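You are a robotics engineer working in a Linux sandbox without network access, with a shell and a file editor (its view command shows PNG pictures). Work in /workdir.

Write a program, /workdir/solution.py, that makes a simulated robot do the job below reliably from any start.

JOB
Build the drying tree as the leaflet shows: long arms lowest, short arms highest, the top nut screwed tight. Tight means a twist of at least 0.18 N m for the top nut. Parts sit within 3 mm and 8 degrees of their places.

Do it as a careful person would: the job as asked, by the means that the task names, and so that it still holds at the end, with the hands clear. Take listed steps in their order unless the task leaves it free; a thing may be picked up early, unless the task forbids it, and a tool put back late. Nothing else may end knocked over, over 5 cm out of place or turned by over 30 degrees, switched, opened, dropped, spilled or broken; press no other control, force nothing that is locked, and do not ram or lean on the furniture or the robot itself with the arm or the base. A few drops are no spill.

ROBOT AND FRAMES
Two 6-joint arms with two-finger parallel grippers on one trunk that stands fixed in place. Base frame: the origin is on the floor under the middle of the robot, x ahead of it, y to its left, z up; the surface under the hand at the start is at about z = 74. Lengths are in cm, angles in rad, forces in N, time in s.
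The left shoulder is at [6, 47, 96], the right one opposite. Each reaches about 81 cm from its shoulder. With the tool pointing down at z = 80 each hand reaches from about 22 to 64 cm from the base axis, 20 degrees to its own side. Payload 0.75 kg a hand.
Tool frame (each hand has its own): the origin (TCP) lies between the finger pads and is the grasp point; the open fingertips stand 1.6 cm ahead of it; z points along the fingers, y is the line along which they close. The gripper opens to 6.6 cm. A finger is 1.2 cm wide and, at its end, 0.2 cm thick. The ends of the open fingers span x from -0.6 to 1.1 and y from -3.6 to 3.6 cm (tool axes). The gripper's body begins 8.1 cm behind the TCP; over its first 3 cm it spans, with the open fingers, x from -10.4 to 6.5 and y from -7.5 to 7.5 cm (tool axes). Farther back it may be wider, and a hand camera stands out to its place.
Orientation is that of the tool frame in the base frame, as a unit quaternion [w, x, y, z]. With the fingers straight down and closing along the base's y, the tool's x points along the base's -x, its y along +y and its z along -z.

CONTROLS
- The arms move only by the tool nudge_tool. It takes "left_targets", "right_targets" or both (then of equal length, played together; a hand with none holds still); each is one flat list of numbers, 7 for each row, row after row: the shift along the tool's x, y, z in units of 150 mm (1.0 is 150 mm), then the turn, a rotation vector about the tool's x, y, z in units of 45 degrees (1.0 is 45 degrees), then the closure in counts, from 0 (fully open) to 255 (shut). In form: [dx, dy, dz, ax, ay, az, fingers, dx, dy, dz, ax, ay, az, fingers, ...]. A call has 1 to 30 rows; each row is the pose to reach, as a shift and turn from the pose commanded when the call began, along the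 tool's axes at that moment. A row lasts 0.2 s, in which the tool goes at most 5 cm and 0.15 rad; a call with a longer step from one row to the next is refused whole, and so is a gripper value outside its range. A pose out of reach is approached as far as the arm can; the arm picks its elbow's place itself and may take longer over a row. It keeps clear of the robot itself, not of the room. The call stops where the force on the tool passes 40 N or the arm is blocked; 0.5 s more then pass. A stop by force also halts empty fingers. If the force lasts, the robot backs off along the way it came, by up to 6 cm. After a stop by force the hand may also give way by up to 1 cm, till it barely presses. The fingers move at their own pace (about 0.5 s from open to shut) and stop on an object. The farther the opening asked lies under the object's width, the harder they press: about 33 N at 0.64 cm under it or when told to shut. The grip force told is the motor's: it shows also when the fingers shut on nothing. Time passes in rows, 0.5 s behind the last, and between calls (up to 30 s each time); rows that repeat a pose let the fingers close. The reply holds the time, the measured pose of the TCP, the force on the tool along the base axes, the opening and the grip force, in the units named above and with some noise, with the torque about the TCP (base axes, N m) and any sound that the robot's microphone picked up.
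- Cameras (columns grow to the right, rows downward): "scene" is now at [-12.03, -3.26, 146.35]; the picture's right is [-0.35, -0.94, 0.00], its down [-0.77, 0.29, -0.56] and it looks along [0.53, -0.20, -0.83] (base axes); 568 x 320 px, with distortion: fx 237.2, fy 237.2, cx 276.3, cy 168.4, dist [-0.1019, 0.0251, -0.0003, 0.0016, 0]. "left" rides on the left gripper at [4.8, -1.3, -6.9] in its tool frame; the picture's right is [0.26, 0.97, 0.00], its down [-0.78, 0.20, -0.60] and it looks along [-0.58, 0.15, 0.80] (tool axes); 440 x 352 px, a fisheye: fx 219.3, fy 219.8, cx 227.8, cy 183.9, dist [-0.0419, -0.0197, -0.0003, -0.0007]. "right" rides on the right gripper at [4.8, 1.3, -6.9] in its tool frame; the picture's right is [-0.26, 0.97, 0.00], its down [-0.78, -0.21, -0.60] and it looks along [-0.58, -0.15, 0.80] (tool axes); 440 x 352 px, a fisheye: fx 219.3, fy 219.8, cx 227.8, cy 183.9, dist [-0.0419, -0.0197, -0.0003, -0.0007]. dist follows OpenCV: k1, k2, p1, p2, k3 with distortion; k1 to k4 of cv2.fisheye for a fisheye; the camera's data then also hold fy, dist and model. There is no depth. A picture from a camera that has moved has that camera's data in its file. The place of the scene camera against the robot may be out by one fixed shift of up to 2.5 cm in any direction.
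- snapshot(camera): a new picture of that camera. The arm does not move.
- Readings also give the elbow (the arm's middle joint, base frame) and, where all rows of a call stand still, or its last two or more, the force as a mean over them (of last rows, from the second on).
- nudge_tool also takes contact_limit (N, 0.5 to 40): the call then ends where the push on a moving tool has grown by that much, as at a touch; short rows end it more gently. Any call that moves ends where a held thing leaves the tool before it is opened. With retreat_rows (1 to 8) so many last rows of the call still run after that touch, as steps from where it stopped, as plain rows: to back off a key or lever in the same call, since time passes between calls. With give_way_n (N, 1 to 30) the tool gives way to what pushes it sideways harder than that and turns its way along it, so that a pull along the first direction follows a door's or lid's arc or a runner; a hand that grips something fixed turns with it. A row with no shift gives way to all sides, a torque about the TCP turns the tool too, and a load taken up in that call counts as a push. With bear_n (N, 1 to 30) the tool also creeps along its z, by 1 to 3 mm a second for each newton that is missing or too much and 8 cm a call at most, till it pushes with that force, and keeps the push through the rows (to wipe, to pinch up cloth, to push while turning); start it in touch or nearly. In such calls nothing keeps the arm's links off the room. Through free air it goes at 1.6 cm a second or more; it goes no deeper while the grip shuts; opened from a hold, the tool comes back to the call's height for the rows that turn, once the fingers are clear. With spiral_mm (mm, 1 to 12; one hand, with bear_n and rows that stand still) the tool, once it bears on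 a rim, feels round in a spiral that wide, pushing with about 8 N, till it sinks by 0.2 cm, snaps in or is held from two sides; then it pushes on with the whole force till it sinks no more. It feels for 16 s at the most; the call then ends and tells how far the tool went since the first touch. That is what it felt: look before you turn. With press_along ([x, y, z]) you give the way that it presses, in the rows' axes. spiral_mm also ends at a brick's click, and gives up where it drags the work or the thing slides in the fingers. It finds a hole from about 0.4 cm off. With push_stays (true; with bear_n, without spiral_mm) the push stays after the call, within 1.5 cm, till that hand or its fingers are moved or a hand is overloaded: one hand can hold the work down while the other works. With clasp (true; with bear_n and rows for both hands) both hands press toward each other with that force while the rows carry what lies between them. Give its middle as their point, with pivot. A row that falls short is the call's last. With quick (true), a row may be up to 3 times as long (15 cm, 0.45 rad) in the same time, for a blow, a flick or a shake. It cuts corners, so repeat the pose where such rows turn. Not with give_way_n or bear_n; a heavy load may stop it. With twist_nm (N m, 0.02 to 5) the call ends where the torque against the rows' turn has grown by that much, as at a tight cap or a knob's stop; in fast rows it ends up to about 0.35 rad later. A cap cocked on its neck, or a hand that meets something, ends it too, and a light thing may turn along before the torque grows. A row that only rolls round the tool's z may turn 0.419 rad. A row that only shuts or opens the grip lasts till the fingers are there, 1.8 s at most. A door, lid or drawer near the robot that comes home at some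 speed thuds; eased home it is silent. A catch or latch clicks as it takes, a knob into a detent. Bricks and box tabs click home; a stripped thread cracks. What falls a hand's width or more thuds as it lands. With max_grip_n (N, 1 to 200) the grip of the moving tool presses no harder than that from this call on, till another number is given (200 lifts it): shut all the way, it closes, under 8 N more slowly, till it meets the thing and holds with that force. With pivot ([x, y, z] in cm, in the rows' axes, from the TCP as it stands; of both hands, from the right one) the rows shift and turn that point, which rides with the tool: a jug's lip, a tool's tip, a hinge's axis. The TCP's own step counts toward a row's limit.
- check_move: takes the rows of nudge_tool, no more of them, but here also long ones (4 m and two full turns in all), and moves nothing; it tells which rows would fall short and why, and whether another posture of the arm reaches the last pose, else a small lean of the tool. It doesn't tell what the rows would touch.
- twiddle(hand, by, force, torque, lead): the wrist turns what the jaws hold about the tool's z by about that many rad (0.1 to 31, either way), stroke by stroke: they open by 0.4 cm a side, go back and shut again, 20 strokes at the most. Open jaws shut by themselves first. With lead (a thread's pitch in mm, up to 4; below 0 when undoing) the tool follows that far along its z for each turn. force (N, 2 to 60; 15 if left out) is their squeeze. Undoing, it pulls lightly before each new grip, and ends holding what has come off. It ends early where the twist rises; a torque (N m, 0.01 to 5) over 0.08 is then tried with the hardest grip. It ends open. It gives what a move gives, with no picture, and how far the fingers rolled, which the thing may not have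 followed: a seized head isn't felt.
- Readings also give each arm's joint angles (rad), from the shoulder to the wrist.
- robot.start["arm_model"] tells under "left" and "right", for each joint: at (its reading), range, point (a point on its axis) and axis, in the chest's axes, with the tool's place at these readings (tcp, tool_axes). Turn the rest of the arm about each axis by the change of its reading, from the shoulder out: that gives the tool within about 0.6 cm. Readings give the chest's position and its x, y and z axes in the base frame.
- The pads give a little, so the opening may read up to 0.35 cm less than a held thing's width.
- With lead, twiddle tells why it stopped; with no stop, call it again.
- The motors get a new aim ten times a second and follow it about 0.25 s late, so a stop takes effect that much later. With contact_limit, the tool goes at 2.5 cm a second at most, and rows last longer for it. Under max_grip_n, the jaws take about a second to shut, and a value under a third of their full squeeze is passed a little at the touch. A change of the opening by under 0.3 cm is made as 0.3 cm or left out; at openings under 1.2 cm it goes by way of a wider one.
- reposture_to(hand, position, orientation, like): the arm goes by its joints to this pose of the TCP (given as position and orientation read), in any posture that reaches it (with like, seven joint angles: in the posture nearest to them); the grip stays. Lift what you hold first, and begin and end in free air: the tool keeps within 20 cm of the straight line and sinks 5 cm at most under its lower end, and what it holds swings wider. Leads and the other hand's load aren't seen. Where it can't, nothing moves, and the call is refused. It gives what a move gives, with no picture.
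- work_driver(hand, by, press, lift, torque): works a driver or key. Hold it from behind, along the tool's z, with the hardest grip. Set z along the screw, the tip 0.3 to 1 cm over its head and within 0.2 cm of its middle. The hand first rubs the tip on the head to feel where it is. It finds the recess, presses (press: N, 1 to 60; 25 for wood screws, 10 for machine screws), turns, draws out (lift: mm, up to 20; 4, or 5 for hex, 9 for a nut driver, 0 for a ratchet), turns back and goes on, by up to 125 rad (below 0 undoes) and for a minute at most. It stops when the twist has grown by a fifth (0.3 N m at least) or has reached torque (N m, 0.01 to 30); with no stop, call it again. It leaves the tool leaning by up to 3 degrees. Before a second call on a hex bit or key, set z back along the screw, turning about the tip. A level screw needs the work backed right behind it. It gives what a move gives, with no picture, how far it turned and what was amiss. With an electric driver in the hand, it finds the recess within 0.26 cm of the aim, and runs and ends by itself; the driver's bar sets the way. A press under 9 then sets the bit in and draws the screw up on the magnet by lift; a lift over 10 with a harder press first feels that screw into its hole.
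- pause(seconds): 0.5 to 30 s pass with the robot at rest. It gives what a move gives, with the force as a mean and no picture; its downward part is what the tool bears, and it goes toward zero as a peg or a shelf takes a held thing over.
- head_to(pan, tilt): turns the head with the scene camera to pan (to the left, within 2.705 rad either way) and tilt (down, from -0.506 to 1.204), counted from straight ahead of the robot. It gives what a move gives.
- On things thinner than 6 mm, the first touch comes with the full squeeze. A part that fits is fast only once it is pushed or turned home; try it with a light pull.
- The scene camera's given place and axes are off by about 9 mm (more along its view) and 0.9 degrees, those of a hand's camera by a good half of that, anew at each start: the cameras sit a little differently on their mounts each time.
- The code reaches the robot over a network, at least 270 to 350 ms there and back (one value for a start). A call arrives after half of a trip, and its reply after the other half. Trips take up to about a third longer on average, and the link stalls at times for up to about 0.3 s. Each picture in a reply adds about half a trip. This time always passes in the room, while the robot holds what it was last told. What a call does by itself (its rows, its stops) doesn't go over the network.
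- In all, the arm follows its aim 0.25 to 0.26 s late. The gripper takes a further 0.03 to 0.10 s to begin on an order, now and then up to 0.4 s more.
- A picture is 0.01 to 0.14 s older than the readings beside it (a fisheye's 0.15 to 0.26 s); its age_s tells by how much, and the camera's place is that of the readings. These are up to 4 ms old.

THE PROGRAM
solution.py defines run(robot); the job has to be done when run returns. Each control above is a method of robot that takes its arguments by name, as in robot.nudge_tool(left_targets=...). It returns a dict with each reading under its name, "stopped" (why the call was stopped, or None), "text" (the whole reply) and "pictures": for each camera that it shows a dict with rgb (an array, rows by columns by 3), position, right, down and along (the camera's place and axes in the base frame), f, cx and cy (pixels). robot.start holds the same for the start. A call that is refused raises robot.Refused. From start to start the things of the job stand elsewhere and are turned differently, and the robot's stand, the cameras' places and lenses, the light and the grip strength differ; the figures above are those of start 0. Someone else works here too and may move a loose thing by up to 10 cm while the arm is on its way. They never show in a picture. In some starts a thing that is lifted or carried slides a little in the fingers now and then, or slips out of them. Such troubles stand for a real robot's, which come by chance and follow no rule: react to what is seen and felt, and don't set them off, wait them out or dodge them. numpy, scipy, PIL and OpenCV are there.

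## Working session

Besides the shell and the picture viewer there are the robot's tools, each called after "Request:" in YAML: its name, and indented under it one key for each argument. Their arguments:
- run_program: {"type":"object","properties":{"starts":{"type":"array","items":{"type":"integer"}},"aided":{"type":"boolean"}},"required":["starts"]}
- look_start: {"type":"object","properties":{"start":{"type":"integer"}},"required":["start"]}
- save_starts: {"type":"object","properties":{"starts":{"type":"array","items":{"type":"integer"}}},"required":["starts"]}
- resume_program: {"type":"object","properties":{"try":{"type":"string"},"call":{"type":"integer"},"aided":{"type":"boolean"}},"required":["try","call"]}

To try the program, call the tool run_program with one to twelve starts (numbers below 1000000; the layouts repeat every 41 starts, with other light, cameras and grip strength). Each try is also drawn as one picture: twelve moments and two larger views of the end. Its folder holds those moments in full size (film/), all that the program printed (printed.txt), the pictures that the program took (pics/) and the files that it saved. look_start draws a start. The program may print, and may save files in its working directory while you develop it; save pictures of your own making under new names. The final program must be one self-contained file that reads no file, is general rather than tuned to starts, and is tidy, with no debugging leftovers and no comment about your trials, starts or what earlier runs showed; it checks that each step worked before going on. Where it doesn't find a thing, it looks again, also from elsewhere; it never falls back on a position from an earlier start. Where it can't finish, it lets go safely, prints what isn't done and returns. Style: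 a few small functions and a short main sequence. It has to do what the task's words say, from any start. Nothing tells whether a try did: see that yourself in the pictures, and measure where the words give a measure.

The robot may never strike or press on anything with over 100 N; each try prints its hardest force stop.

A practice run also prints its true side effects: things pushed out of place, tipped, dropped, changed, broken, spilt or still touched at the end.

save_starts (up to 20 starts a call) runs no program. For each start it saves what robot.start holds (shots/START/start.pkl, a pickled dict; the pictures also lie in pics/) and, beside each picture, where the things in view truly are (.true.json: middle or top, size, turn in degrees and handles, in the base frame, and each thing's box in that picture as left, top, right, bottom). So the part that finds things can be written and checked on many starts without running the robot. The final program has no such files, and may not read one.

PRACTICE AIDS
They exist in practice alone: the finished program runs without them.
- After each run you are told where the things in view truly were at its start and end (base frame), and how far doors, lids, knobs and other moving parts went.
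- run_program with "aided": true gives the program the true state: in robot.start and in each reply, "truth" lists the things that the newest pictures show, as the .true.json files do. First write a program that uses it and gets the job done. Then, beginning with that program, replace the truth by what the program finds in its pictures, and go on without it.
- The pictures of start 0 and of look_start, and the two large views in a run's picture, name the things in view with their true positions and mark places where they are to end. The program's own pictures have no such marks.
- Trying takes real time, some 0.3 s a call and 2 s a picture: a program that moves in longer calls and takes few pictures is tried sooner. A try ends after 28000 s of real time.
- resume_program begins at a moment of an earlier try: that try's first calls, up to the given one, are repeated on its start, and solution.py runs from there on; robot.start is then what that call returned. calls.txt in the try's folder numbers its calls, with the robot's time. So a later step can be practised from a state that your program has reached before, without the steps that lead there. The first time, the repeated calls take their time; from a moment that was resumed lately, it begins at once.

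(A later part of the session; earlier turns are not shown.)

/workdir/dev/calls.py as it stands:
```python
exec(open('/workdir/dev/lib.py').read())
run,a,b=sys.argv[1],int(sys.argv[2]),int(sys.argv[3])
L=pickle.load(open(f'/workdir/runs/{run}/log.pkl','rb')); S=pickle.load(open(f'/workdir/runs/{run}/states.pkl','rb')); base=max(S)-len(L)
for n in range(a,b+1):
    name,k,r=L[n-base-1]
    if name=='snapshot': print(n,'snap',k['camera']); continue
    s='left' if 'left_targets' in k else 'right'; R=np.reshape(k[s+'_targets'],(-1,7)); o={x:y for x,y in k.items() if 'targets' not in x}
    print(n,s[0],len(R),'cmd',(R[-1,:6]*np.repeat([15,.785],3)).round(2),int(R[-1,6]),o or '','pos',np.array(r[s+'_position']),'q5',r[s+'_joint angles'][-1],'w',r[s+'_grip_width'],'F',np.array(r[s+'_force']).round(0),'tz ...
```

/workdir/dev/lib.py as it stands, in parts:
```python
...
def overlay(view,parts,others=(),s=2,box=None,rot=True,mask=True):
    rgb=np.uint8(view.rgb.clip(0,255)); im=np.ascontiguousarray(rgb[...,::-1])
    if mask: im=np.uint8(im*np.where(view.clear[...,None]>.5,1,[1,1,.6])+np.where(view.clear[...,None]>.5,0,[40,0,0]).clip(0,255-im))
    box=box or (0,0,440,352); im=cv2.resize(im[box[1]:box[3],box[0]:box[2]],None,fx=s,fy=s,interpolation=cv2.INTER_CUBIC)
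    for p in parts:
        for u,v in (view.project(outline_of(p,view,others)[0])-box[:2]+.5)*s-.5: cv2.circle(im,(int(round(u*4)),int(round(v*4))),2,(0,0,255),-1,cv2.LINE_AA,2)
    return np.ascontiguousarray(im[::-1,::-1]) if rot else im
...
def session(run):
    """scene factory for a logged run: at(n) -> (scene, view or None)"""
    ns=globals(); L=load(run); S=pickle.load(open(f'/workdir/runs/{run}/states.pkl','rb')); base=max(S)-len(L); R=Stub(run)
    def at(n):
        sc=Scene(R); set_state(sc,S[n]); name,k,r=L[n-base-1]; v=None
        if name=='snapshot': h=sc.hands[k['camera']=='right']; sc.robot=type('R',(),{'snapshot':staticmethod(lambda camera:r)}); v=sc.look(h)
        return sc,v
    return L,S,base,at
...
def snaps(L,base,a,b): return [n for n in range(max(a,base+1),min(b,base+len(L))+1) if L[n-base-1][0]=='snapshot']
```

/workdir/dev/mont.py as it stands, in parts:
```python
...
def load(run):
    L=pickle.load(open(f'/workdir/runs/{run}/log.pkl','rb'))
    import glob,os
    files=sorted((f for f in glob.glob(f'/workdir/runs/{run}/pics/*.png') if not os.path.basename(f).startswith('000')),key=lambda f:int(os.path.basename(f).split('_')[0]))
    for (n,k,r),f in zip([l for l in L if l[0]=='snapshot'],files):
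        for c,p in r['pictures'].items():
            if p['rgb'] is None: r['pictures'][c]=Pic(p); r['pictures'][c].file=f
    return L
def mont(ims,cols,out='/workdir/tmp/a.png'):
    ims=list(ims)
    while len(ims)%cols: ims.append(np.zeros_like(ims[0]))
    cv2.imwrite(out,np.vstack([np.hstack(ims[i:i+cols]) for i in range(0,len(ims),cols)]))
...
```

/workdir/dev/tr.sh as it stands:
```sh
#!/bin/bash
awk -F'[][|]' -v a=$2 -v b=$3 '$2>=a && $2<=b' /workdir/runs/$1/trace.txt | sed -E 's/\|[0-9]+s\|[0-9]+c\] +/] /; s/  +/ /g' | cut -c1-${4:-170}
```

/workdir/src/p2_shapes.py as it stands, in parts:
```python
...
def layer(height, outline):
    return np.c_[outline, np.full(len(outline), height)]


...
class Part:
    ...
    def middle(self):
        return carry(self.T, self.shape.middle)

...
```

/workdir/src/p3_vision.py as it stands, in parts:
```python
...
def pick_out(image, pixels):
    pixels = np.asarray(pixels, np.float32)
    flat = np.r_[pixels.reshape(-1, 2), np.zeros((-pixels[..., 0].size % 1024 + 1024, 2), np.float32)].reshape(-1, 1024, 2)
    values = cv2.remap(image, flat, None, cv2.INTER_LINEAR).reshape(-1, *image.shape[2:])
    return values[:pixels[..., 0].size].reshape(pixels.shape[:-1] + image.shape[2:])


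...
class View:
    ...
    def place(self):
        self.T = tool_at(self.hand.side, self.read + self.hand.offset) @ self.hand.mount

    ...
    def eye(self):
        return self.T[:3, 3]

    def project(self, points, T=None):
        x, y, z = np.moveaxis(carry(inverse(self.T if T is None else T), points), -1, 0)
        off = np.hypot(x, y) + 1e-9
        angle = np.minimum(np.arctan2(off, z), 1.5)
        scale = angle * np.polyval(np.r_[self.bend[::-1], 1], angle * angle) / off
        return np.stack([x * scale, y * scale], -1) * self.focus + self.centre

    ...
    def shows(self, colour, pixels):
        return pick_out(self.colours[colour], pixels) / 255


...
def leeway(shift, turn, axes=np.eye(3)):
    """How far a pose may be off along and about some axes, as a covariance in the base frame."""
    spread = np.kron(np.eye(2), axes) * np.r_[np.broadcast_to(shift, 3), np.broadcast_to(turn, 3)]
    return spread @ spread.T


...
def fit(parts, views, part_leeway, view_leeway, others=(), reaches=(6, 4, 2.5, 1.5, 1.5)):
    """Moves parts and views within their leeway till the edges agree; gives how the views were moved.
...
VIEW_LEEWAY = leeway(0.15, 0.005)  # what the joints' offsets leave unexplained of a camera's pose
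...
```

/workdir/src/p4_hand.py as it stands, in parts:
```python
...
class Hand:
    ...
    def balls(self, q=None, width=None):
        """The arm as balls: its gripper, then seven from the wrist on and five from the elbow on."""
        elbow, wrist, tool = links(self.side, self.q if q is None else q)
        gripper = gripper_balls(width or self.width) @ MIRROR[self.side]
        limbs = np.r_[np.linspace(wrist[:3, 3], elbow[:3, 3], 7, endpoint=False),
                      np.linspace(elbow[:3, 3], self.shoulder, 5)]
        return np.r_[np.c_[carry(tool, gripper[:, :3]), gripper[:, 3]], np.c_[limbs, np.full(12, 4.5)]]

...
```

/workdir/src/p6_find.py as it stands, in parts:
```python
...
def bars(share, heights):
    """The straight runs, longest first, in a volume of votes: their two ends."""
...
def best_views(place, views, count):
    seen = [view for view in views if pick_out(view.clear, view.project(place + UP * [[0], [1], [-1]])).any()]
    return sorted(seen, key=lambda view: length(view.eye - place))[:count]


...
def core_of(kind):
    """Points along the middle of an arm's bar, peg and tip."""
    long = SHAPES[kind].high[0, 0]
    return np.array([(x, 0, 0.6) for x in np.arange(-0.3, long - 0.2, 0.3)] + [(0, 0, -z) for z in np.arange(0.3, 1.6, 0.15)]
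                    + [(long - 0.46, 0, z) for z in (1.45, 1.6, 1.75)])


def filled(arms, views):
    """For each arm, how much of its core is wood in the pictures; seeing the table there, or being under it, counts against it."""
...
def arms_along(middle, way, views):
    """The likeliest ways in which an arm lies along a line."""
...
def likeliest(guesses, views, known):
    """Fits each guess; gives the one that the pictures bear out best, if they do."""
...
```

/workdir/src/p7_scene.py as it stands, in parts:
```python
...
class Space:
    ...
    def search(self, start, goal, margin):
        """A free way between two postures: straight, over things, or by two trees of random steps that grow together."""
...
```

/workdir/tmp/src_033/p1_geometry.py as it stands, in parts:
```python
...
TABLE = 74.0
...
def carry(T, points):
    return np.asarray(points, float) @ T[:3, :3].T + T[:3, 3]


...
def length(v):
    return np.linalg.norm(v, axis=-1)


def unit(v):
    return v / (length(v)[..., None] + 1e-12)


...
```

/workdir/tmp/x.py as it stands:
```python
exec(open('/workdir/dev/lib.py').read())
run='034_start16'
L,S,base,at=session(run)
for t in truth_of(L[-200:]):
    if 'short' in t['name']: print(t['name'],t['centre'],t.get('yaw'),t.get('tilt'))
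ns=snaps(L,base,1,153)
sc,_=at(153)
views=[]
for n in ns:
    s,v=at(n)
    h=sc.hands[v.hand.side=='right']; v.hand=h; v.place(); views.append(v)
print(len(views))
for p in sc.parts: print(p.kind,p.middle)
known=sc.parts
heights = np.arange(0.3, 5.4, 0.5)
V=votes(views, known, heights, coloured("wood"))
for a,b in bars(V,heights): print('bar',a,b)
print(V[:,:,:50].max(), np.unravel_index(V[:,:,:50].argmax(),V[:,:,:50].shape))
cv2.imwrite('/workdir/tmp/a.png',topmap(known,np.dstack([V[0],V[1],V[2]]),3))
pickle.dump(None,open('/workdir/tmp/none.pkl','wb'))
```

```bash
cd /workdir && cat >> tmp/x.py <<'E'
for first,last in bars(V,heights):
    near=[copy(view) for view in best_views((first + last) / 2, views, 9)]
    print([ (v.eye.round(0)) for v in near])
    arms=arms_along((first + last) / 2, unit(last - first), near)
    print([(a.kind,filled([a],near)[0]/len(core_of(a.kind))) for a in arms[:4]])
    arm=arms[0]
    fit([arm], near, [leeway(0.5, 0.1)], [VIEW_LEEWAY / 3] * len(near), known, (7, 4, 2.5))
    g=arms_along(carry(arm.T, (arm.shape.middle[0], 0, 0.6)), arm.T[:3, 0], near)[:5]
    r=likeliest(g,views,known); print(r,[(a.kind,a.share,a.middle,filled([a],near)[0]/len(core_of(a.kind))) for a in g])
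    ims=[]
    for v in near[:8]:
        u,w=v.project(g[0].middle); u=int(np.clip(u,70,370)); w=int(np.clip(w,70,282))
        ims.append(overlay(v,g[:1],s=2,box=(u-70,w-70,u+70,w+70)))
    mont(ims,4)
E
python3 tmp/x.py | tail -5
```

```text
bar [ 40.65 -72.65  74.74] [ 34.21 -62.11  74.84]
0.9668317545825705 (np.int64(1), np.int64(52), np.int64(30))
[array([ 47., -70.,  97.]), array([ 32., -67., 102.]), array([ 51., -72.,  99.]), array([ 44., -56., 100.]), array([ 44., -52., 100.]), array([ 23., -52.,  97.]), array([ 30., -49., 102.]), array([ 56., -52.,  99.]), array([ 53., -49., 102.])]
[('short arm', np.float64(0.7083206075169975)), ('short arm', np.float64(0.6442637907925367)), ('short arm', np.float64(0.608068905829886)), ('short arm', np.float64(0.5857452876417314))]
None [('short arm', np.float64(0.0), array([ 36.89, -67.76,  74.74]), np.float64(0.589778554308813)), ('short arm', np.float64(0.0), array([ 37.57, -67.32,  75.22]), np.float64(0.5446004436250408)), ('short arm', np.float64(0.0), array([ 37.3 , -67.54,  75.22]), np.float64(0.40904150260748334)), ('short arm', np.float64(0.0), array([ 37.61, -67.21,  74.74]), np.float64(0.46898530572278724)), ('short arm', np.float64(0.0), array([ 37.03, -67.77,  74.72]), np.float64(0.6002021665438212))]
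```

View /workdir/tmp/a.png

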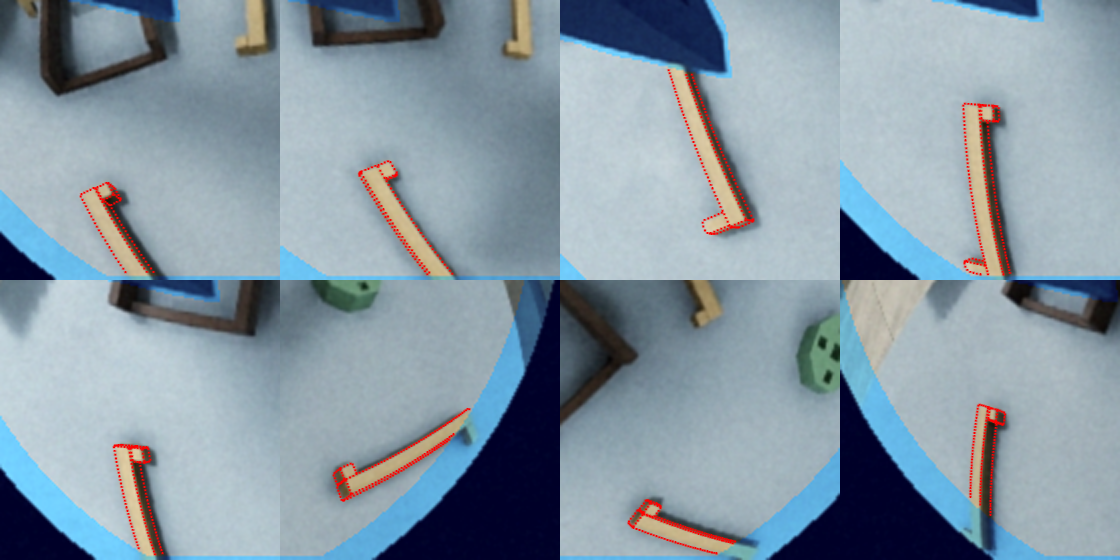

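```bash
cd /workdir && cat >> tmp/x.py <<'E'
    a=g[0]; pts=carry(a.T,core_of(a.kind))
    for v in near:
        px=v.project(pts); print(pick_out(v.clear,px).mean().round(2), (v.shows('wood',px)*pick_out(v.clear,px)).sum()/pick_out(v.clear,px).sum(), (v.shows('pale',px)*pick_out(v.clear,px)).sum()/pick_out(v.clear,px).sum(), np.median(pick_out(v.rgb,px),0), v.hand.white, v.hand.vivid)
E
python3 tmp/x.py | tail -9
python3 - <<'E'
import json,glob,numpy as np
rows=[]
for s in range(41):
    seen={}
    for f in glob.glob(f'/workdir/shots/{s}/pics/*.true.json'):
        d=json.load(open(f)); d=d if isinstance(d,list) else d.get('things',d)
        for t in d:
            c=t.get('centre') or t.get('middle') or t.get('top')
            if c: seen[(t['name'],tuple(c))]=t
    for (n,c),t in seen.items():
        if abs(c[1])>56 and any(k in n for k in('arm','hub','post','nut','dish')): rows.append((s,n,c))
for r in rows: print(r)
E
```

```text
0.43 0.7461665865256185 0.25025377998610887 [0. 0. 0.] [148.31 166.59 175.24] 0.9421448
0.56 0.9936191425722831 0.006247922897972749 [203.21 184.02 138.76] [148.31 166.59 175.24] 0.9421448
0.88 0.792896583382517 0.20360154764246838 [215.26 198.15 159.82] [148.31 166.59 175.24] 0.9421448
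1.0 0.9187569367369589 0.07939326674065852 [208.   190.82 150.97] [148.31 166.59 175.24] 0.9421448
0.57 0.9108426943672746 0.08696702500301969 [211.27 195.07 154.28] [148.31 166.59 175.24] 0.9421448
0.82 1.0 0.0 [187.15 169.02 127.17] [148.31 166.59 175.24] 0.9421448
0.64 0.9975693372985328 0.002430662701467282 [196.36 178.99 136.84] [148.31 166.59 175.24] 0.9421448
0.6 0.9786605144301528 0.021092624668973756 [129.91 118.32  89.12] [148.31 166.59 175.24] 0.9421448
0.54 0.943752843007384 0.055153177741325124 [160.73 147.39 115.96] [148.31 166.59 175.24] 0.9421448
(0, 'hub', (37.9, -56.2, 75.0))
(2, 'hub', (25.6, -61.9, 75.0))
(14, 'medium arm', (35.1, 63.9, 74.6))
(16, 'hub', (52.9, -60.1, 75.0))
(18, 'medium arm', (39.4, -57.7, 74.6))
(19, 'hub', (58.1, -56.8, 75.0))
(20, 'hub', (41.4, -58.0, 75.0))
(21, 'medium arm', (50.9, -56.6, 74.6))
(30, 'hub', (36.4, -59.1, 75.0))
(36, 'long arm', (39.0, -59.0, 74.6))
(39, 'medium arm', (47.3, -56.4, 74.6))
```

```bash
cd /workdir && cat > tmp/x2.py <<'E'
exec(open('/workdir/dev/lib.py').read())
def sviews(run):
    L,S,base,at=session(run)
    import re
    end=int(re.search(r'\[(\d+)\|.*surveyed',open(f'/workdir/runs/{run}/trace.txt').read()).group(1))
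    sc,_=at(end); views=[]
    for n in snaps(L,base,1,end):
        s,v=at(n); v.hand=sc.hands[v.hand.side=='right']; v.place(); views.append(v)
    return L,sc,views
if __name__=='__main__':
  ims=[]
  for run in ('034_start16','034_start14','034_start12'):
    L,sc,views=sviews(run)
    G=np.moveaxis(np.indices((200,500)),0,-1)*.44+[8,-110]
    acc=np.zeros((200,500,3)); wt=np.zeros((200,500))+1e-9
    for v in views:
        s=layer(TABLE,G.reshape(-1,2)); px=v.project(s); w=(pick_out(v.clear,px)*(30/length(s-v.eye))**6).reshape(wt.shape)
        acc+=w[...,None]*pick_out(v.rgb,px).reshape(acc.shape); wt+=w
    im=np.ascontiguousarray(np.uint8((acc/wt[...,None]).clip(0,255))[...,::-1])
    im=cv2.resize(im,None,fx=2,fy=2)
    for y in (-90,-78,-66,66,78,90): c=int((y+110)/.44*2); im[:,c]=(0,0,255)
    ims.append(im[::-1,::-1]); del L,views
  cv2.imwrite('/workdir/tmp/a.png',np.vstack(ims))
E
python3 tmp/x2.py
```

```text
(no output)
```

View /workdir/tmp/a.png

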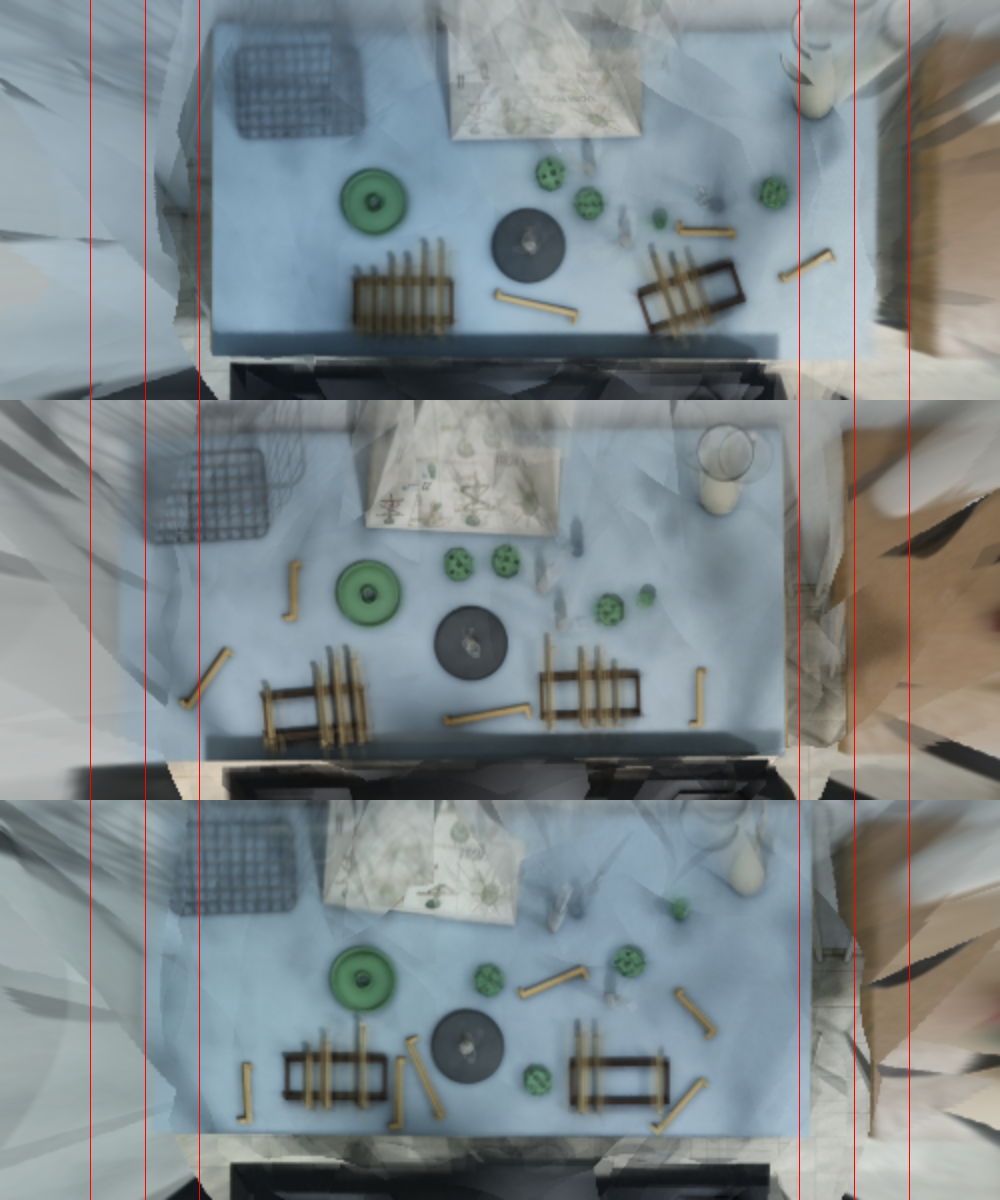

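```bash
cd /workdir && python3 - <<'E'
import json,glob,numpy as np,collections
names=collections.defaultdict(list)
for s in range(41):
    seen={}
    for f in glob.glob(f'/workdir/shots/{s}/pics/*.true.json'):
        d=json.load(open(f)); d=d if isinstance(d,list) else d.get('things',d)
        for t in d:
            c=t.get('centre') or t.get('middle') or t.get('top')
            if c: seen[(t['name'],tuple(c))]=t
    for (n,c),t in seen.items(): names[n].append(c)
for n,c in names.items(): c=np.array(c); print(n,len(c),c.min(0),c.max(0))
E
cat > tmp/x3.py <<'E'
exec(open('/workdir/tmp/x2.py').read().split("if __name__")[0])
L,sc,views=sviews('034_start16')
vs=[v for v in views if v.hand.side=='left']
print(np.array([v.eye for v in vs]).round(0).T)
vs=sorted(vs,key=lambda v:-(v.T[1,2]+v.eye[1]/100))[:6]
mont([overlay(v,[],s=1,mask=False) for v in vs],3); print([v.eye.round(0) for v in vs])
E
python3 tmp/x3.py
```

```text
drying tree foot 41 [ 33.4 -16.   76.9] [53.9 11.9 76.9]
drip dish 41 [48.7  1.9 74.8] [66.  44.4 74.8]
post 82 [ 42.4 -38.1  80.1] [68.3 -3.8 80.1]
hub 123 [ 25.6 -61.9  75. ] [75.2  8.3 75. ]
long arm 164 [ 23.2 -59.   74.6] [59.7 35.6 76.5]
medium arm 164 [ 26.5 -57.7  74.6] [58.1 63.9 76.5]
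threaded top post 41 [ 43.7 -51.7  79.5] [ 72.9 -13.8  79.5]
[[ 24.  32.  22.  28.  42.  50.  47.  52.  44.  33.  49.  34.  56.  30.  19.  22.  30.  27.  38.  28.  35.  43.  31.  21.  22.  21.  25.  26.  24.  45.  44.]
 [ 36.   7.   2.  -7.   1.  10.  39.  55.  62.  58.  73.  69.  26.  26.  27.  17.   4.  42.  13.  32.  40.  21.   8.  19.   5.  37.  27.  15.   2.  40.  27.]
 [100. 101. 100. 100. 103.  99.  99. 102.  98.  99. 100. 100. 100. 100.  97.  98.  97.  98.  99.  99.  97.  98. 101.  97.  95.  97.  99.  99.  99.  97.  98.]]
[array([22.,  5., 95.]), array([30.,  4., 97.]), array([50., 10., 99.]), array([ 42.,   1., 103.]), array([ 32.,   7., 101.]), array([26., 15., 99.])]
```

View /workdir/tmp/a.png

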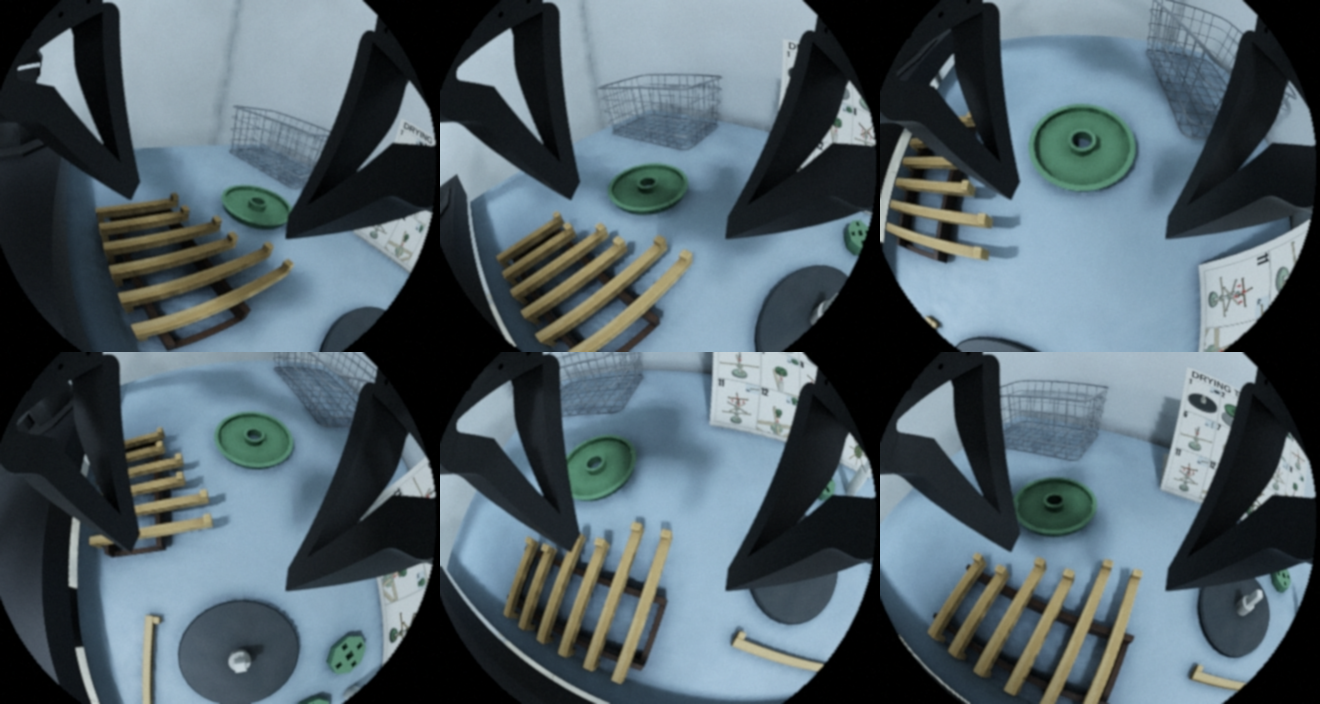

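```bash
cd /workdir && cat > tmp/x3.py <<'E'
exec(open('/workdir/tmp/x2.py').read().split("if __name__")[0])
L,sc,views=sviews('034_start16')
vs=[v for v in views if v.hand.side=='left']
G=np.moveaxis(np.indices((160,160)),0,-1)*.5+[60,50]
acc=np.zeros((160,160))
for v in vs:
    g=v.rgb.mean(2); d=(cv2.GaussianBlur(g,(0,0),6)-cv2.GaussianBlur(g,(0,0),1.5)).clip(-8,8)*cv2.erode(v.clear,np.ones((21,21)))
    for z in (92,96,100,104,108,112):
        acc+=pick_out(d,v.project(layer(z,G.reshape(-1,2)))).reshape(acc.shape)
i=np.unravel_index(acc.argmax(),acc.shape); print(G[i],acc.max(),acc.std())
for s in range(11,19):
    S=pickle.load(open(f'/workdir/runs/034_start{s}/states.pkl','rb')); out=[]
    for k,h in enumerate(sc.hands):
        B=[h.balls(st['hands'][k]['read']+st['hands'][k]['offset']) for st in S.values()]
        out.append(round(max((abs(b[:,1])+b[:,3]).max() for b in B)))
    print(s,out)
E
python3 tmp/x3.py
```

```text
[87. 96.] 87.14184856414795 17.715687450367785
11 [80, 76]
12 [80, 74]
13 [82, 77]
14 [84, 80]
15 [80, 74]
16 [86, 79]
17 [80, 77]
18 [80, 75]
```

```bash
cd /workdir; for s in 11 12 13 14 15 17 18; do echo "== $s"; grep -h "TROUBLE" runs/034_start$s/trace.txt | cut -c1-150; done; dev/tr.sh 034_start13 1090 1260 | tail -32
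```

```text
== 11
[144|354s|65c] TROUBLE Lost: the foot is not where it was seen  <build place_foot drag examine find_near>
[667|1419s|109c] TROUBLE Dropped: the long arm has slipped from the right hand  <build add_part fetch hand_over let_go jaws play>
[826|1805s|152c] TROUBLE Trouble: the long arm cannot be taken so that it can be fitted  <build add_part fetch>
[1348|2910s|216c] TROUBLE Lost: the top post was missed by the jaws  <build add_part fetch lift take_from_table take>
== 12
[614|1304s|134c] TROUBLE Lost: the post was missed by the jaws  <build add_part fetch lift take_from_table take>
[1008|2099s|180c] TROUBLE Lost: the top post was missed by the jaws  <build add_part fetch lift take_from_table take>
[1037|2173s|183c] TROUBLE Lost: the top post was missed by the jaws  <build add_part fetch lift take_from_table take>
[1063|2235s|187c] TROUBLE Lost: the top post was missed by the jaws  <build add_part fetch lift take_from_table take>
[1091|2304s|190c] TROUBLE Lost: the top post was missed by the jaws  <build add_part fetch lift take_from_table take>
[1118|2371s|194c] TROUBLE Lost: the top post was missed by the jaws  <build add_part fetch lift take_from_table take>
== 13
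[1192|2513s|205c] TROUBLE Trouble: a move of the left hand was refused: row 4 steps farther than a row can; nothing moved  <build add_part put_on push
[1344|2837s|254c] TROUBLE Trouble: the short arm cannot be taken so that it can be fitted  <build add_part fetch>
[1510|3208s|299c] TROUBLE Trouble: the short arm cannot be taken so that it can be fitted  <build add_part fetch>
[1675|3573s|346c] TROUBLE Trouble: the short arm cannot be taken so that it can be fitted  <build add_part fetch>
[1838|3938s|393c] TROUBLE Trouble: the short arm cannot be taken so that it can be fitted  <build add_part fetch>
[1998|4293s|444c] TROUBLE Trouble: the short arm cannot be taken so that it can be fitted  <build add_part fetch>
== 14
[808|1644s|164c] TROUBLE Lost: the medium arm is not where it was seen  <build add_part fetch lift take_from_table take examine find_near>
[1312|2663s|225c] TROUBLE Lost: the nut is not where it was seen  <build add_part put_on screw_down find_near>
[1357|2792s|252c] TROUBLE Trouble: the right hand was stopped: stopped in row 7 (right hand): the force on the tool passed its limit at 40 N (the read
[1437|2967s|277c] TROUBLE Trouble: no nut has been found  <build add_part fetch>
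[1496|3090s|288c] TROUBLE Trouble: no nut has been found  <build add_part fetch>
[1559|3222s|297c] TROUBLE Trouble: no nut has been found  <build add_part fetch>
== 15
== 17
[1428|2955s|275c] TROUBLE Lost: the nut is not where it was seen  <build add_part put_on screw_down find_near>
[1492|3112s|299c] TROUBLE Lost: the nut is not where it was seen  <build add_part fetch lift take_from_table take examine find_near>
[1574|3292s|315c] TROUBLE Trouble: no nut has been found  <build add_part fetch>
[1635|3412s|325c] TROUBLE Trouble: no nut has been found  <build add_part fetch>
[1697|3539s|336c] TROUBLE Trouble: no nut has been found  <build add_part fetch>
[1757|3669s|347c] TROUBLE Trouble: no nut has been found  <build add_part fetch>
== 18
[652|1380s|119c] TROUBLE Lost: the short arm is not where it was seen  <build add_part clear_away lift take_from_table take examine find_near>
[1445|3053s|225c] TROUBLE Lost: the nut is not where it was seen  <build add_part put_on screw_down find_near>
[1483|3151s|233c] TROUBLE Lost: the nut is not where it was seen  <build add_part fetch lift take_from_table take examine find_near>
[1501|3202s|237c] TROUBLE Trouble: the right hand was stopped: stopped in row 21 (right hand): the arm was blocked (hand on something outside); the co
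[1566|3354s|253c] TROUBLE Lost: the nut is not where it was seen  <build add_part fetch lift take_from_table take examine find_near>
[1617|3490s|261c] TROUBLE Lost: the nut is not where it was seen  <build add_part fetch lift take_from_table take find_near>
[1115] base moved [-0.11 -0.21 0.04] [ 0.1 2.2 -1.2] tilt [-0.9 2.2] share 0.74/3
[1118] thread True pecks 1 -22,-17,-109 >-46,-32,-168
[1121] slid [ 0.24 -0.1 -0.03] [-1.1 -0.4 -0.3] F [0. 2.1 9.9]
[1125] height left -0.20 share 0.78 views 1
[1129] height left -0.05 share 0.81 views 3
[1129] 20 short arm
[1129] take short arm@48,-44,75(up 0.0) right tilt 0 w1.2 - at [5.5 0.3 0.6]
[1135] near short arm [-0.03 0.02 -0.01] [-0.1 0.1 -0.5] share 0.87/1
[1139] near short arm [ 0.03 -0.01 -0.05] [-0.3 -0.3 0.2] share 0.82/3
[1142] near short arm [ 0.01 -0.02 0.03] [-0.5 0.1 0.1] share 0.82/4
[1145] taken pad off [0.14 0.06 0. ] turn [0. 0.2 0. ] w 1.09
[1147] hold share 0.82/1 pad [-0.06 -0.09 -0. ] turn [0. 0.2 0. ] w 1.09
[1151] hold share 0.73/1 pad [-0.01 -0.04 -0. ] turn [-0. -0.2 -0.1] w 1.09
[1151] take short arm@42,-9,97(up 0.8) left tilt 38 w1.2 fit at [0.5 0. 0.8]
[1156] near short arm [-0.38 -0.24 0.31] [ 0.8 -0.9 1.3] share 0.70/1
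[1160] near short arm [-0.23 -0.19 -0.29] [0.7 0.2 1.2] share 0.82/3
[1163] near short arm [-0.24 -0.17 -0.29] [1.1 0.1 0.9] share 0.83/4
[1171] taken pad off [-0.2 0. 0.18] turn [ 0. -0.4 0. ] w 1.09
[1176] handover True
[1180] hold SLID share 0.72/1 pad [0.23 0. 0.3 ] turn [-0. 0. 0.] w 1.09
[1184] hold share 0.71/3 pad [-0.06 -0.02 0.2 ] turn [ 0. -0.8 0.1] w 1.09
[1185] lined up left tilt 0 room 0.02
[1185] base moved [ 0.36 0.07 -0.11] [-1.3 -1.5 -0.2] tilt [-0.4 0.2] share 0.75/3
[1189] thread True pecks 1 27,-10,-75 >29,-5,-114
[1190] slid [ 0.15 -0.1 -0.13] [ 0. 0. -0.3] F [ 6.73 -10.15 5.15]
[1192] TROUBLE Trouble: a move of the left hand was refused: row 4 steps farther than a row can; nothing moved <build add_part put_on push_home let_go glide shift play>
[1255] tree moved [-0.24 -0.61 -0.46] [-0.1 0.3 0.6] share 0.71/5
[1255] looked again, missing {}
[1255] 20 short arm
[1255] take nut@54,19,76 left tilt 0 w3.3 - at [0. 0. 2.6]
[1258] near nut [-0.05 -0.08 0.09] [ 0. -0. -0.1] share 0.70/1
[1260] near nut [-0. -0.01 0.03] [0. 0. 0.5] share 0.72/2
```

```bash
cd /workdir && grep -h "near nut\|tighten" runs/034_start1{1,5,7}/trace.txt | cut -c1-110; grep -h "base moved" runs/034_start*/trace.txt | python3 -c "
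import sys,re,numpy as np
D=[np.array(re.search(r'moved \[(.*?)\]',l).group(1).split(),float) for l in sys.stdin]
d=np.linalg.norm(np.array(D)[:,:2],axis=1); print(len(d),np.percentile(d,[50,75,90,95,99,100]).round(2))"
```

```text
[1639|3513s|248c]       near nut [-0.09 -0.11  0.08] [-0.   0.1 -0.3] share 0.73/1
[1641|3516s|248c]       near nut [ 0.01 -0.04  0.05] [-0.3  0.   0.2] share 0.67/2
[1665|3567s|249c]       near nut [ 0.01 -0.23 -0.11] [ 2.3 -1.5 -0.1] share 0.68/1
[1674|3588s|249c]       near nut [ 0.01  0.07 -0.14] [0.4 0.2 0.1] share 0.75/1
[1681|3607s|250c]       near nut [-0.01  0.   -0.02] [-0.2  0.1  0.1] share 0.75/1
[1690|3629s|250c]       near nut [-0.01 -0.01 -0.13] [ 0.4 -0.4  0.2] share 0.75/1
[1696|3644s|250c]       near nut [ 0.   -0.04 -0.09] [-0.2  0.2 -0. ] share 0.78/1
[1705|3666s|250c]       near nut [ 0.01  0.04 -0.04] [0.3 0.1 0. ] share 0.70/1
[1712|3684s|250c]       near nut [ 0.   -0.02 -0.09] [-0.  -0.2  0. ] share 0.69/1
[1719|3702s|250c]       near nut [-0.   -0.02 -0.12] [-0.2  0.1  0.1] share 0.69/1
[1727|3716s|250c]       near nut [-0.02 -0.02 -0.  ] [-0.7  0.1  0.1] share 0.70/1
[1798|3824s|250c]     tighten False twist 0.10 w 3.27
[1804|3836s|250c]       near nut [-0.03 -0.05 -0.  ] [ 0.1  0.2 -0.1] share 0.66/1
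[1825|3869s|251c]     tighten True twist 0.42 w 3.25
[1116|2286s|169c]       near nut [-0.02  0.    0.01] [-0.1  0.   0.2] share 0.82/1
[1118|2289s|170c]       near nut [-0.02 -0.   -0.  ] [-0.3  0.5 -0.8] share 0.78/2
[1146|2344s|171c]       near nut [-0.32  0.05 -0.03] [-0.6 -2.9  0. ] share 0.74/1
[1154|2362s|171c]       near nut [ 0.05  0.   -0.07] [ 0.1 -0.3  0. ] share 0.81/1
[1163|2382s|171c]       near nut [-0.01  0.01 -0.11] [ 0.3 -0.2  0. ] share 0.84/1
[1170|2398s|171c]       near nut [ 0.03 -0.01 -0.04] [-0.2 -0.2 -0. ] share 0.76/1
[1178|2415s|171c]       near nut [-0.03 -0.01 -0.1 ] [-0.2  0.3  0.2] share 0.77/1
[1187|2437s|171c]       near nut [-0.    0.02 -0.15] [ 0.2 -0.3  0.1] share 0.78/1
[1194|2455s|171c]       near nut [-0.    0.03 -0.06] [-0.   0.3  0. ] share 0.80/1
[1201|2472s|171c]       near nut [ 0.03 -0.03 -0.08] [-0.3 -0.1  0.1] share 0.75/1
[1208|2485s|171c]       near nut [-0.01  0.09 -0.04] [ 0.2 -0.2 -0.1] share 0.73/1
[1281|2595s|172c]     tighten False twist 0.09 w 3.16
[1287|2606s|172c]       near nut [-0.05 -0.06  0.02] [-0.1  0.3  0.1] share 0.78/1
[1310|2642s|172c]     tighten True twist 0.45 w 3.2
[230|527s|121c]       near nut [-0.14 -0.08 -0.05] [-0. -0. -0.] share 0.70/1
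[232|529s|121c]       near nut [ 0.02  0.   -0.02] [-0.  0. -0.] share 0.73/2
[371|829s|145c]       near nut [-0.23  0.01 -0.11] [-0.2 -0.3 -0. ] share 0.67/1
[373|831s|145c]       near nut [-0.01  0.02 -0.04] [-0.3 -0.5 -0. ] share 0.69/2
[731|1536s|191c]       near nut [-0.09  0.11  0.05] [ 0. -0. -0.] share 0.73/1
[733|1539s|191c]       near nut [-0.02 -0.    0.01] [0.1 0.1 0.5] share 0.86/2
[1343|2766s|274c]       near nut [ 0.1  -0.03  0.06] [-0.1 -0.1  0.2] share 0.84/1
[1345|2768s|274c]       near nut [-0.01  0.01  0.07] [-0.1 -0.   1.3] share 0.77/2
[1372|2822s|275c]       near nut [ 0.31  0.06 -0.06] [ 0.9 -0.   0. ] share 0.83/1
[1381|2841s|275c]       near nut [-0.01 -0.14 -0.08] [ 0.3  0.1 -0.1] share 0.86/1
[1388|2858s|275c]       near nut [ 0.03 -0.01 -0.05] [0.4 0.4 0. ] share 0.89/1
[1397|2878s|275c]       near nut [-0.01 -0.09 -0.1 ] [0.3 0.1 0. ] share 0.83/1
[1404|2896s|275c]       near nut [ 0.03  0.01 -0.12] [ 0.1  0.1 -0. ] share 0.84/1
[1412|2916s|275c]       near nut [ 0.01 -0.   -0.05] [0.1 0.  0.1] share 0.92/1
[1421|2938s|275c]       near nut [-0.02  0.01 -0.07] [-0.1  0.3  0.1] share 0.84/1
[1461|3040s|284c]       near nut [-0.43  0.27  0.04] [-0.1 -0.4  0.6] share 0.85/1
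[1463|3042s|284c]       near nut [0.07 0.02 0.03] [ 0.  -0.6  0.3] share 0.88/2
159 [0.22 0.34 0.44 0.47 0.58 1.25]
```

```bash
cd /workdir && python3 - <<'E'
import pickle
for s in (11,12,15,17):
    L=pickle.load(open(f'runs/034_start{s}/log.pkl','rb'))
    out=[]
    for i,(n,k,r) in enumerate(L):
        for t in r.get('truth',[]):
            if 'nut' in t['name'] and t['centre'][2]>100: out.append((i+1,t['centre'],t.get('yaw')))
    print(s,out[-12:])
print([t['name'] for t in L[1420][2]['truth']])
E
python3 dev/calls.py 034_start15 1201 1216; python3 dev/calls.py 034_start15 1281 1312 | cut -c1-200
```

```text
11 []
12 []
15 []
17 []
['drying tree foot', 'drip dish', 'post', 'hub', 'long arm', 'long arm', 'long arm', 'long arm', 'post', 'hub', 'medium arm', 'medium arm', 'medium arm', 'medium arm', 'threaded top post', 'hub']
1201 snap right
1202 r 5 cmd [ 0.33 -0.09  0.93 -0.02 -0.01  0.  ] 88  pos [ 30.8   -6.85 108.79] q5 -2.349 w 4.32 F [-0. -1.  2.] tz -0.06 
1203 r 5 cmd [0. 0. 0. 0. 0. 0.] 255 {'max_grip_n': 8} pos [ 30.86  -6.77 108.44] q5 -2.349 w 3.26 F [2. 1. 2.] tz 0.03 
1204 r 14 cmd [ 0.    0.    0.    0.    0.   -1.68] 255 {'twist_nm': 0.12} pos [ 30.41  -6.3  108.44] q5 -0.553 w 2.65 F [3. 6. 4.] tz 0.17 stopped in row 5 (right hand): the held thing left the tool; the comma
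1205 r 4 cmd [0. 0. 0. 0. 0. 0.] 255  pos [ 30.39  -6.28 108.43] q5 -0.553 w 2.65 F [2. 6. 1.] tz 0.13 
1206 r 5 cmd [0. 0. 0. 0. 0. 0.] 88  pos [ 30.33  -6.29 108.43] q5 -0.553 w 4.35 F [-0. -0.  0.] tz -0.03 
1207 r 7 cmd [ 0.   0.   0.   0.   0.  -1.8] 88  pos [ 30.47  -6.39 108.36] q5 -2.339 w 4.35 F [1. 3. 1.] tz -0.05 
1208 snap right
1209 r 5 cmd [ 0.07  0.76 -0.82 -0.02  0.03  0.01] 88  pos [ 30.73  -6.89 108.45] q5 -2.344 w 4.35 F [4. 6. 2.] tz -0.06 
1210 r 5 cmd [ 0.  0.  0. -0. -0. -0.] 88  pos [ 30.7   -6.93 108.45] q5 -2.344 w 4.35 F [ 1.  3. -0.] tz -0.05 
1211 r 5 cmd [-0. -0. -0.  0. -0.  0.] 88  pos [ 30.7   -6.93 108.45] q5 -2.344 w 4.35 F [1. 3. 0.] tz -0.03 
1212 r 5 cmd [0. 0. 0. 0. 0. 0.] 255 {'max_grip_n': 200} pos [ 30.79  -6.96 108.47] q5 -2.344 w 3.16 F [ 1.  3. -0.] tz -0.03 
1213 r 3 cmd [ 0.    0.    0.   -0.    0.    0.01] 255  pos [ 30.77  -6.98 108.47] q5 -2.332 w 3.16 F [2. 2. 0.] tz 0.04 
1214 r 3 cmd [ 0.    0.    0.    0.   -0.    0.01] 255  pos [ 30.72  -7.07 108.51] q5 -2.318 w 3.16 F [-2. -4.  0.] tz 0.05 
1215 r 3 cmd [0.   0.   0.   0.   0.   0.01] 255  pos [ 30.74  -6.94 108.52] q5 -2.306 w 3.16 F [5. 9. 3.] tz 0.06 
1216 r 3 cmd [ 0.    0.    0.    0.   -0.    0.01] 255  pos [ 30.74  -6.95 108.52] q5 -2.288 w 3.16 F [4. 6. 1.] tz 0.06 
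1281 r 3 cmd [0.   0.   0.   0.   0.   0.01] 255  pos [ 30.61  -7.05 108.88] q5 -1.314 w 3.16 F [3. 4. 0.] tz 0.08 
1282 r 5 cmd [0. 0. 0. 0. 0. 0.] 255 {'max_grip_n': 8} pos [ 30.62  -7.1  108.88] q5 -1.312 w 3.23 F [-1. -2. -4.] tz 0.11 
1283 r 11 cmd [ 0.    0.    0.   -0.    0.   -2.72] 255 {'twist_nm': 0.12} pos [ 30.58  -6.97 108.9 ] q5 0.867 w 2.69 F [2. 6. 3.] tz -0.01 stopped in row 6 (right hand): the held thing left the tool;
1284 r 4 cmd [0. 0. 0. 0. 0. 0.] 255  pos [ 30.57  -6.96 108.9 ] q5 0.867 w 2.69 F [1. 2. 1.] tz -0.01 
1285 r 5 cmd [0. 0. 0. 0. 0. 0.] 88  pos [ 30.53  -7.05 108.9 ] q5 0.867 w 4.28 F [-2. -2. -1.] tz 0.01 
1286 r 11 cmd [ 0.    0.    0.    0.   -0.    3.06] 88  pos [ 30.55  -7.14 108.83] q5 -2.342 w 4.28 F [-3. -4. -5.] tz -0.04 
1287 snap right
1288 r 5 cmd [ 0.35 -0.12  0.84 -0.02 -0.    0.01] 88  pos [ 30.89  -6.88 108.54] q5 -2.344 w 4.28 F [ 0. -1.  2.] tz -0.02 
1289 r 5 cmd [-0.25  0.29 -1.21  0.02  0.02  0.  ] 88  pos [ 30.85  -7.04 108.52] q5 -2.344 w 4.28 F [ 0. -0. -2.] tz -0.03 
1290 r 5 cmd [ 0.  0.  0. -0. -0. -0.] 88  pos [ 30.85  -7.05 108.52] q5 -2.344 w 4.28 F [-0. -0. -3.] tz 0.0 
1291 r 5 cmd [0. 0. 0. 0. 0. 0.] 255 {'max_grip_n': 200} pos [ 30.85  -7.06 108.53] q5 -2.344 w 3.2 F [ 1.  1. -0.] tz -0.01 
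1292 r 3 cmd [0.   0.   0.   0.   0.   0.01] 255  pos [ 30.84  -7.07 108.53] q5 -2.339 w 3.2 F [ 1.  0. -0.] tz 0.1 
1293 r 3 cmd [ 0.    0.    0.   -0.    0.    0.01] 255  pos [ 30.84  -7.04 108.54] q5 -2.32 w 3.2 F [ 3.  4. -0.] tz 0.05 
1294 r 3 cmd [ 0.    0.    0.   -0.    0.    0.01] 255  pos [ 30.83  -7.06 108.54] q5 -2.307 w 3.2 F [0. 0. 1.] tz 0.06 
1295 r 3 cmd [ 0.    0.    0.    0.   -0.    0.01] 255  pos [ 30.83  -7.07 108.54] q5 -2.295 w 3.2 F [1. 0. 1.] tz 0.06 
1296 r 3 cmd [ 0.    0.    0.    0.   -0.    0.01] 255  pos [ 30.79  -7.12 108.6 ] q5 -2.281 w 3.2 F [-3. -6. -0.] tz 0.07 
1297 r 3 cmd [ 0.    0.    0.   -0.    0.    0.01] 255  pos [ 30.77  -7.08 108.6 ] q5 -2.26 w 3.2 F [-0. -1. -0.] tz 0.08 
1298 r 3 cmd [0.   0.   0.   0.   0.   0.01] 255  pos [ 30.75  -7.12 108.68] q5 -2.25 w 3.2 F [-2. -2. -0.] tz 0.1 
1299 r 3 cmd [ 0.    0.    0.   -0.   -0.    0.01] 255  pos [ 30.75  -7.12 108.68] q5 -2.232 w 3.2 F [-3. -5. -0.] tz 0.15 
1300 r 3 cmd [0.   0.   0.   0.   0.   0.01] 255  pos [ 30.74  -7.12 108.68] q5 -2.224 w 3.2 F [-3. -5. -1.] tz 0.2 
1301 r 3 cmd [ 0.    0.    0.    0.   -0.    0.01] 255  pos [ 30.73  -7.12 108.68] q5 -2.208 w 3.2 F [-3. -5. -0.] tz 0.19 
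1302 r 3 cmd [ 0.    0.    0.   -0.    0.    0.01] 255  pos [ 30.72  -7.12 108.69] q5 -2.192 w 3.2 F [-3. -5. -1.] tz 0.24 
1303 r 3 cmd [ 0.    0.    0.    0.   -0.    0.01] 255  pos [ 30.7   -7.12 108.69] q5 -2.178 w 3.2 F [-2. -5. -2.] tz 0.24 
1304 r 3 cmd [ 0.    0.    0.   -0.   -0.    0.01] 255  pos [ 30.67  -7.06 108.7 ] q5 -2.164 w 3.2 F [1. 1. 0.] tz 0.32 
1305 r 3 cmd [ 0.    0.    0.   -0.    0.    0.01] 255  pos [ 30.66  -7.05 108.71] q5 -2.152 w 3.2 F [1. 1. 0.] tz 0.3 
1306 r 3 cmd [0.   0.   0.   0.   0.   0.01] 255  pos [ 30.66  -7.05 108.71] q5 -2.138 w 3.2 F [ 0.  2. -0.] tz 0.3 
1307 r 3 cmd [ 0.    0.    0.   -0.    0.    0.01] 255  pos [ 30.64  -7.06 108.7 ] q5 -2.122 w 3.2 F [-2. -1. -0.] tz 0.4 
1308 r 3 cmd [ 0.    0.    0.   -0.   -0.    0.01] 255  pos [ 30.62  -7.05 108.7 ] q5 -2.105 w 3.2 F [ 0. -2.  0.] tz 0.36 
1309 r 3 cmd [ 0.    0.    0.   -0.   -0.    0.01] 255  pos [ 30.6   -7.06 108.72] q5 -2.089 w 3.2 F [-1. -2. -1.] tz 0.41 
1310 r 3 cmd [ 0.    0.    0.   -0.    0.    0.01] 255  pos [ 30.58  -7.05 108.72] q5 -2.079 w 3.2 F [-1. -2.  0.] tz 0.45 
1311 r 4 cmd [-0.13 -0.03  0.56 -0.02 -0.01 -0.02] 255  pos [ 30.6   -7.02 108.71] q5 -2.084 w 3.2 F [2. 4. 1.] tz 0.28 
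1312 r 5 cmd [0. 0. 0. 0. 0. 0.] 81  pos [ 30.56  -7.11 108.71] q5 -2.08 w 4.49 F [-1. -2. -2.] tz 0.05 
```

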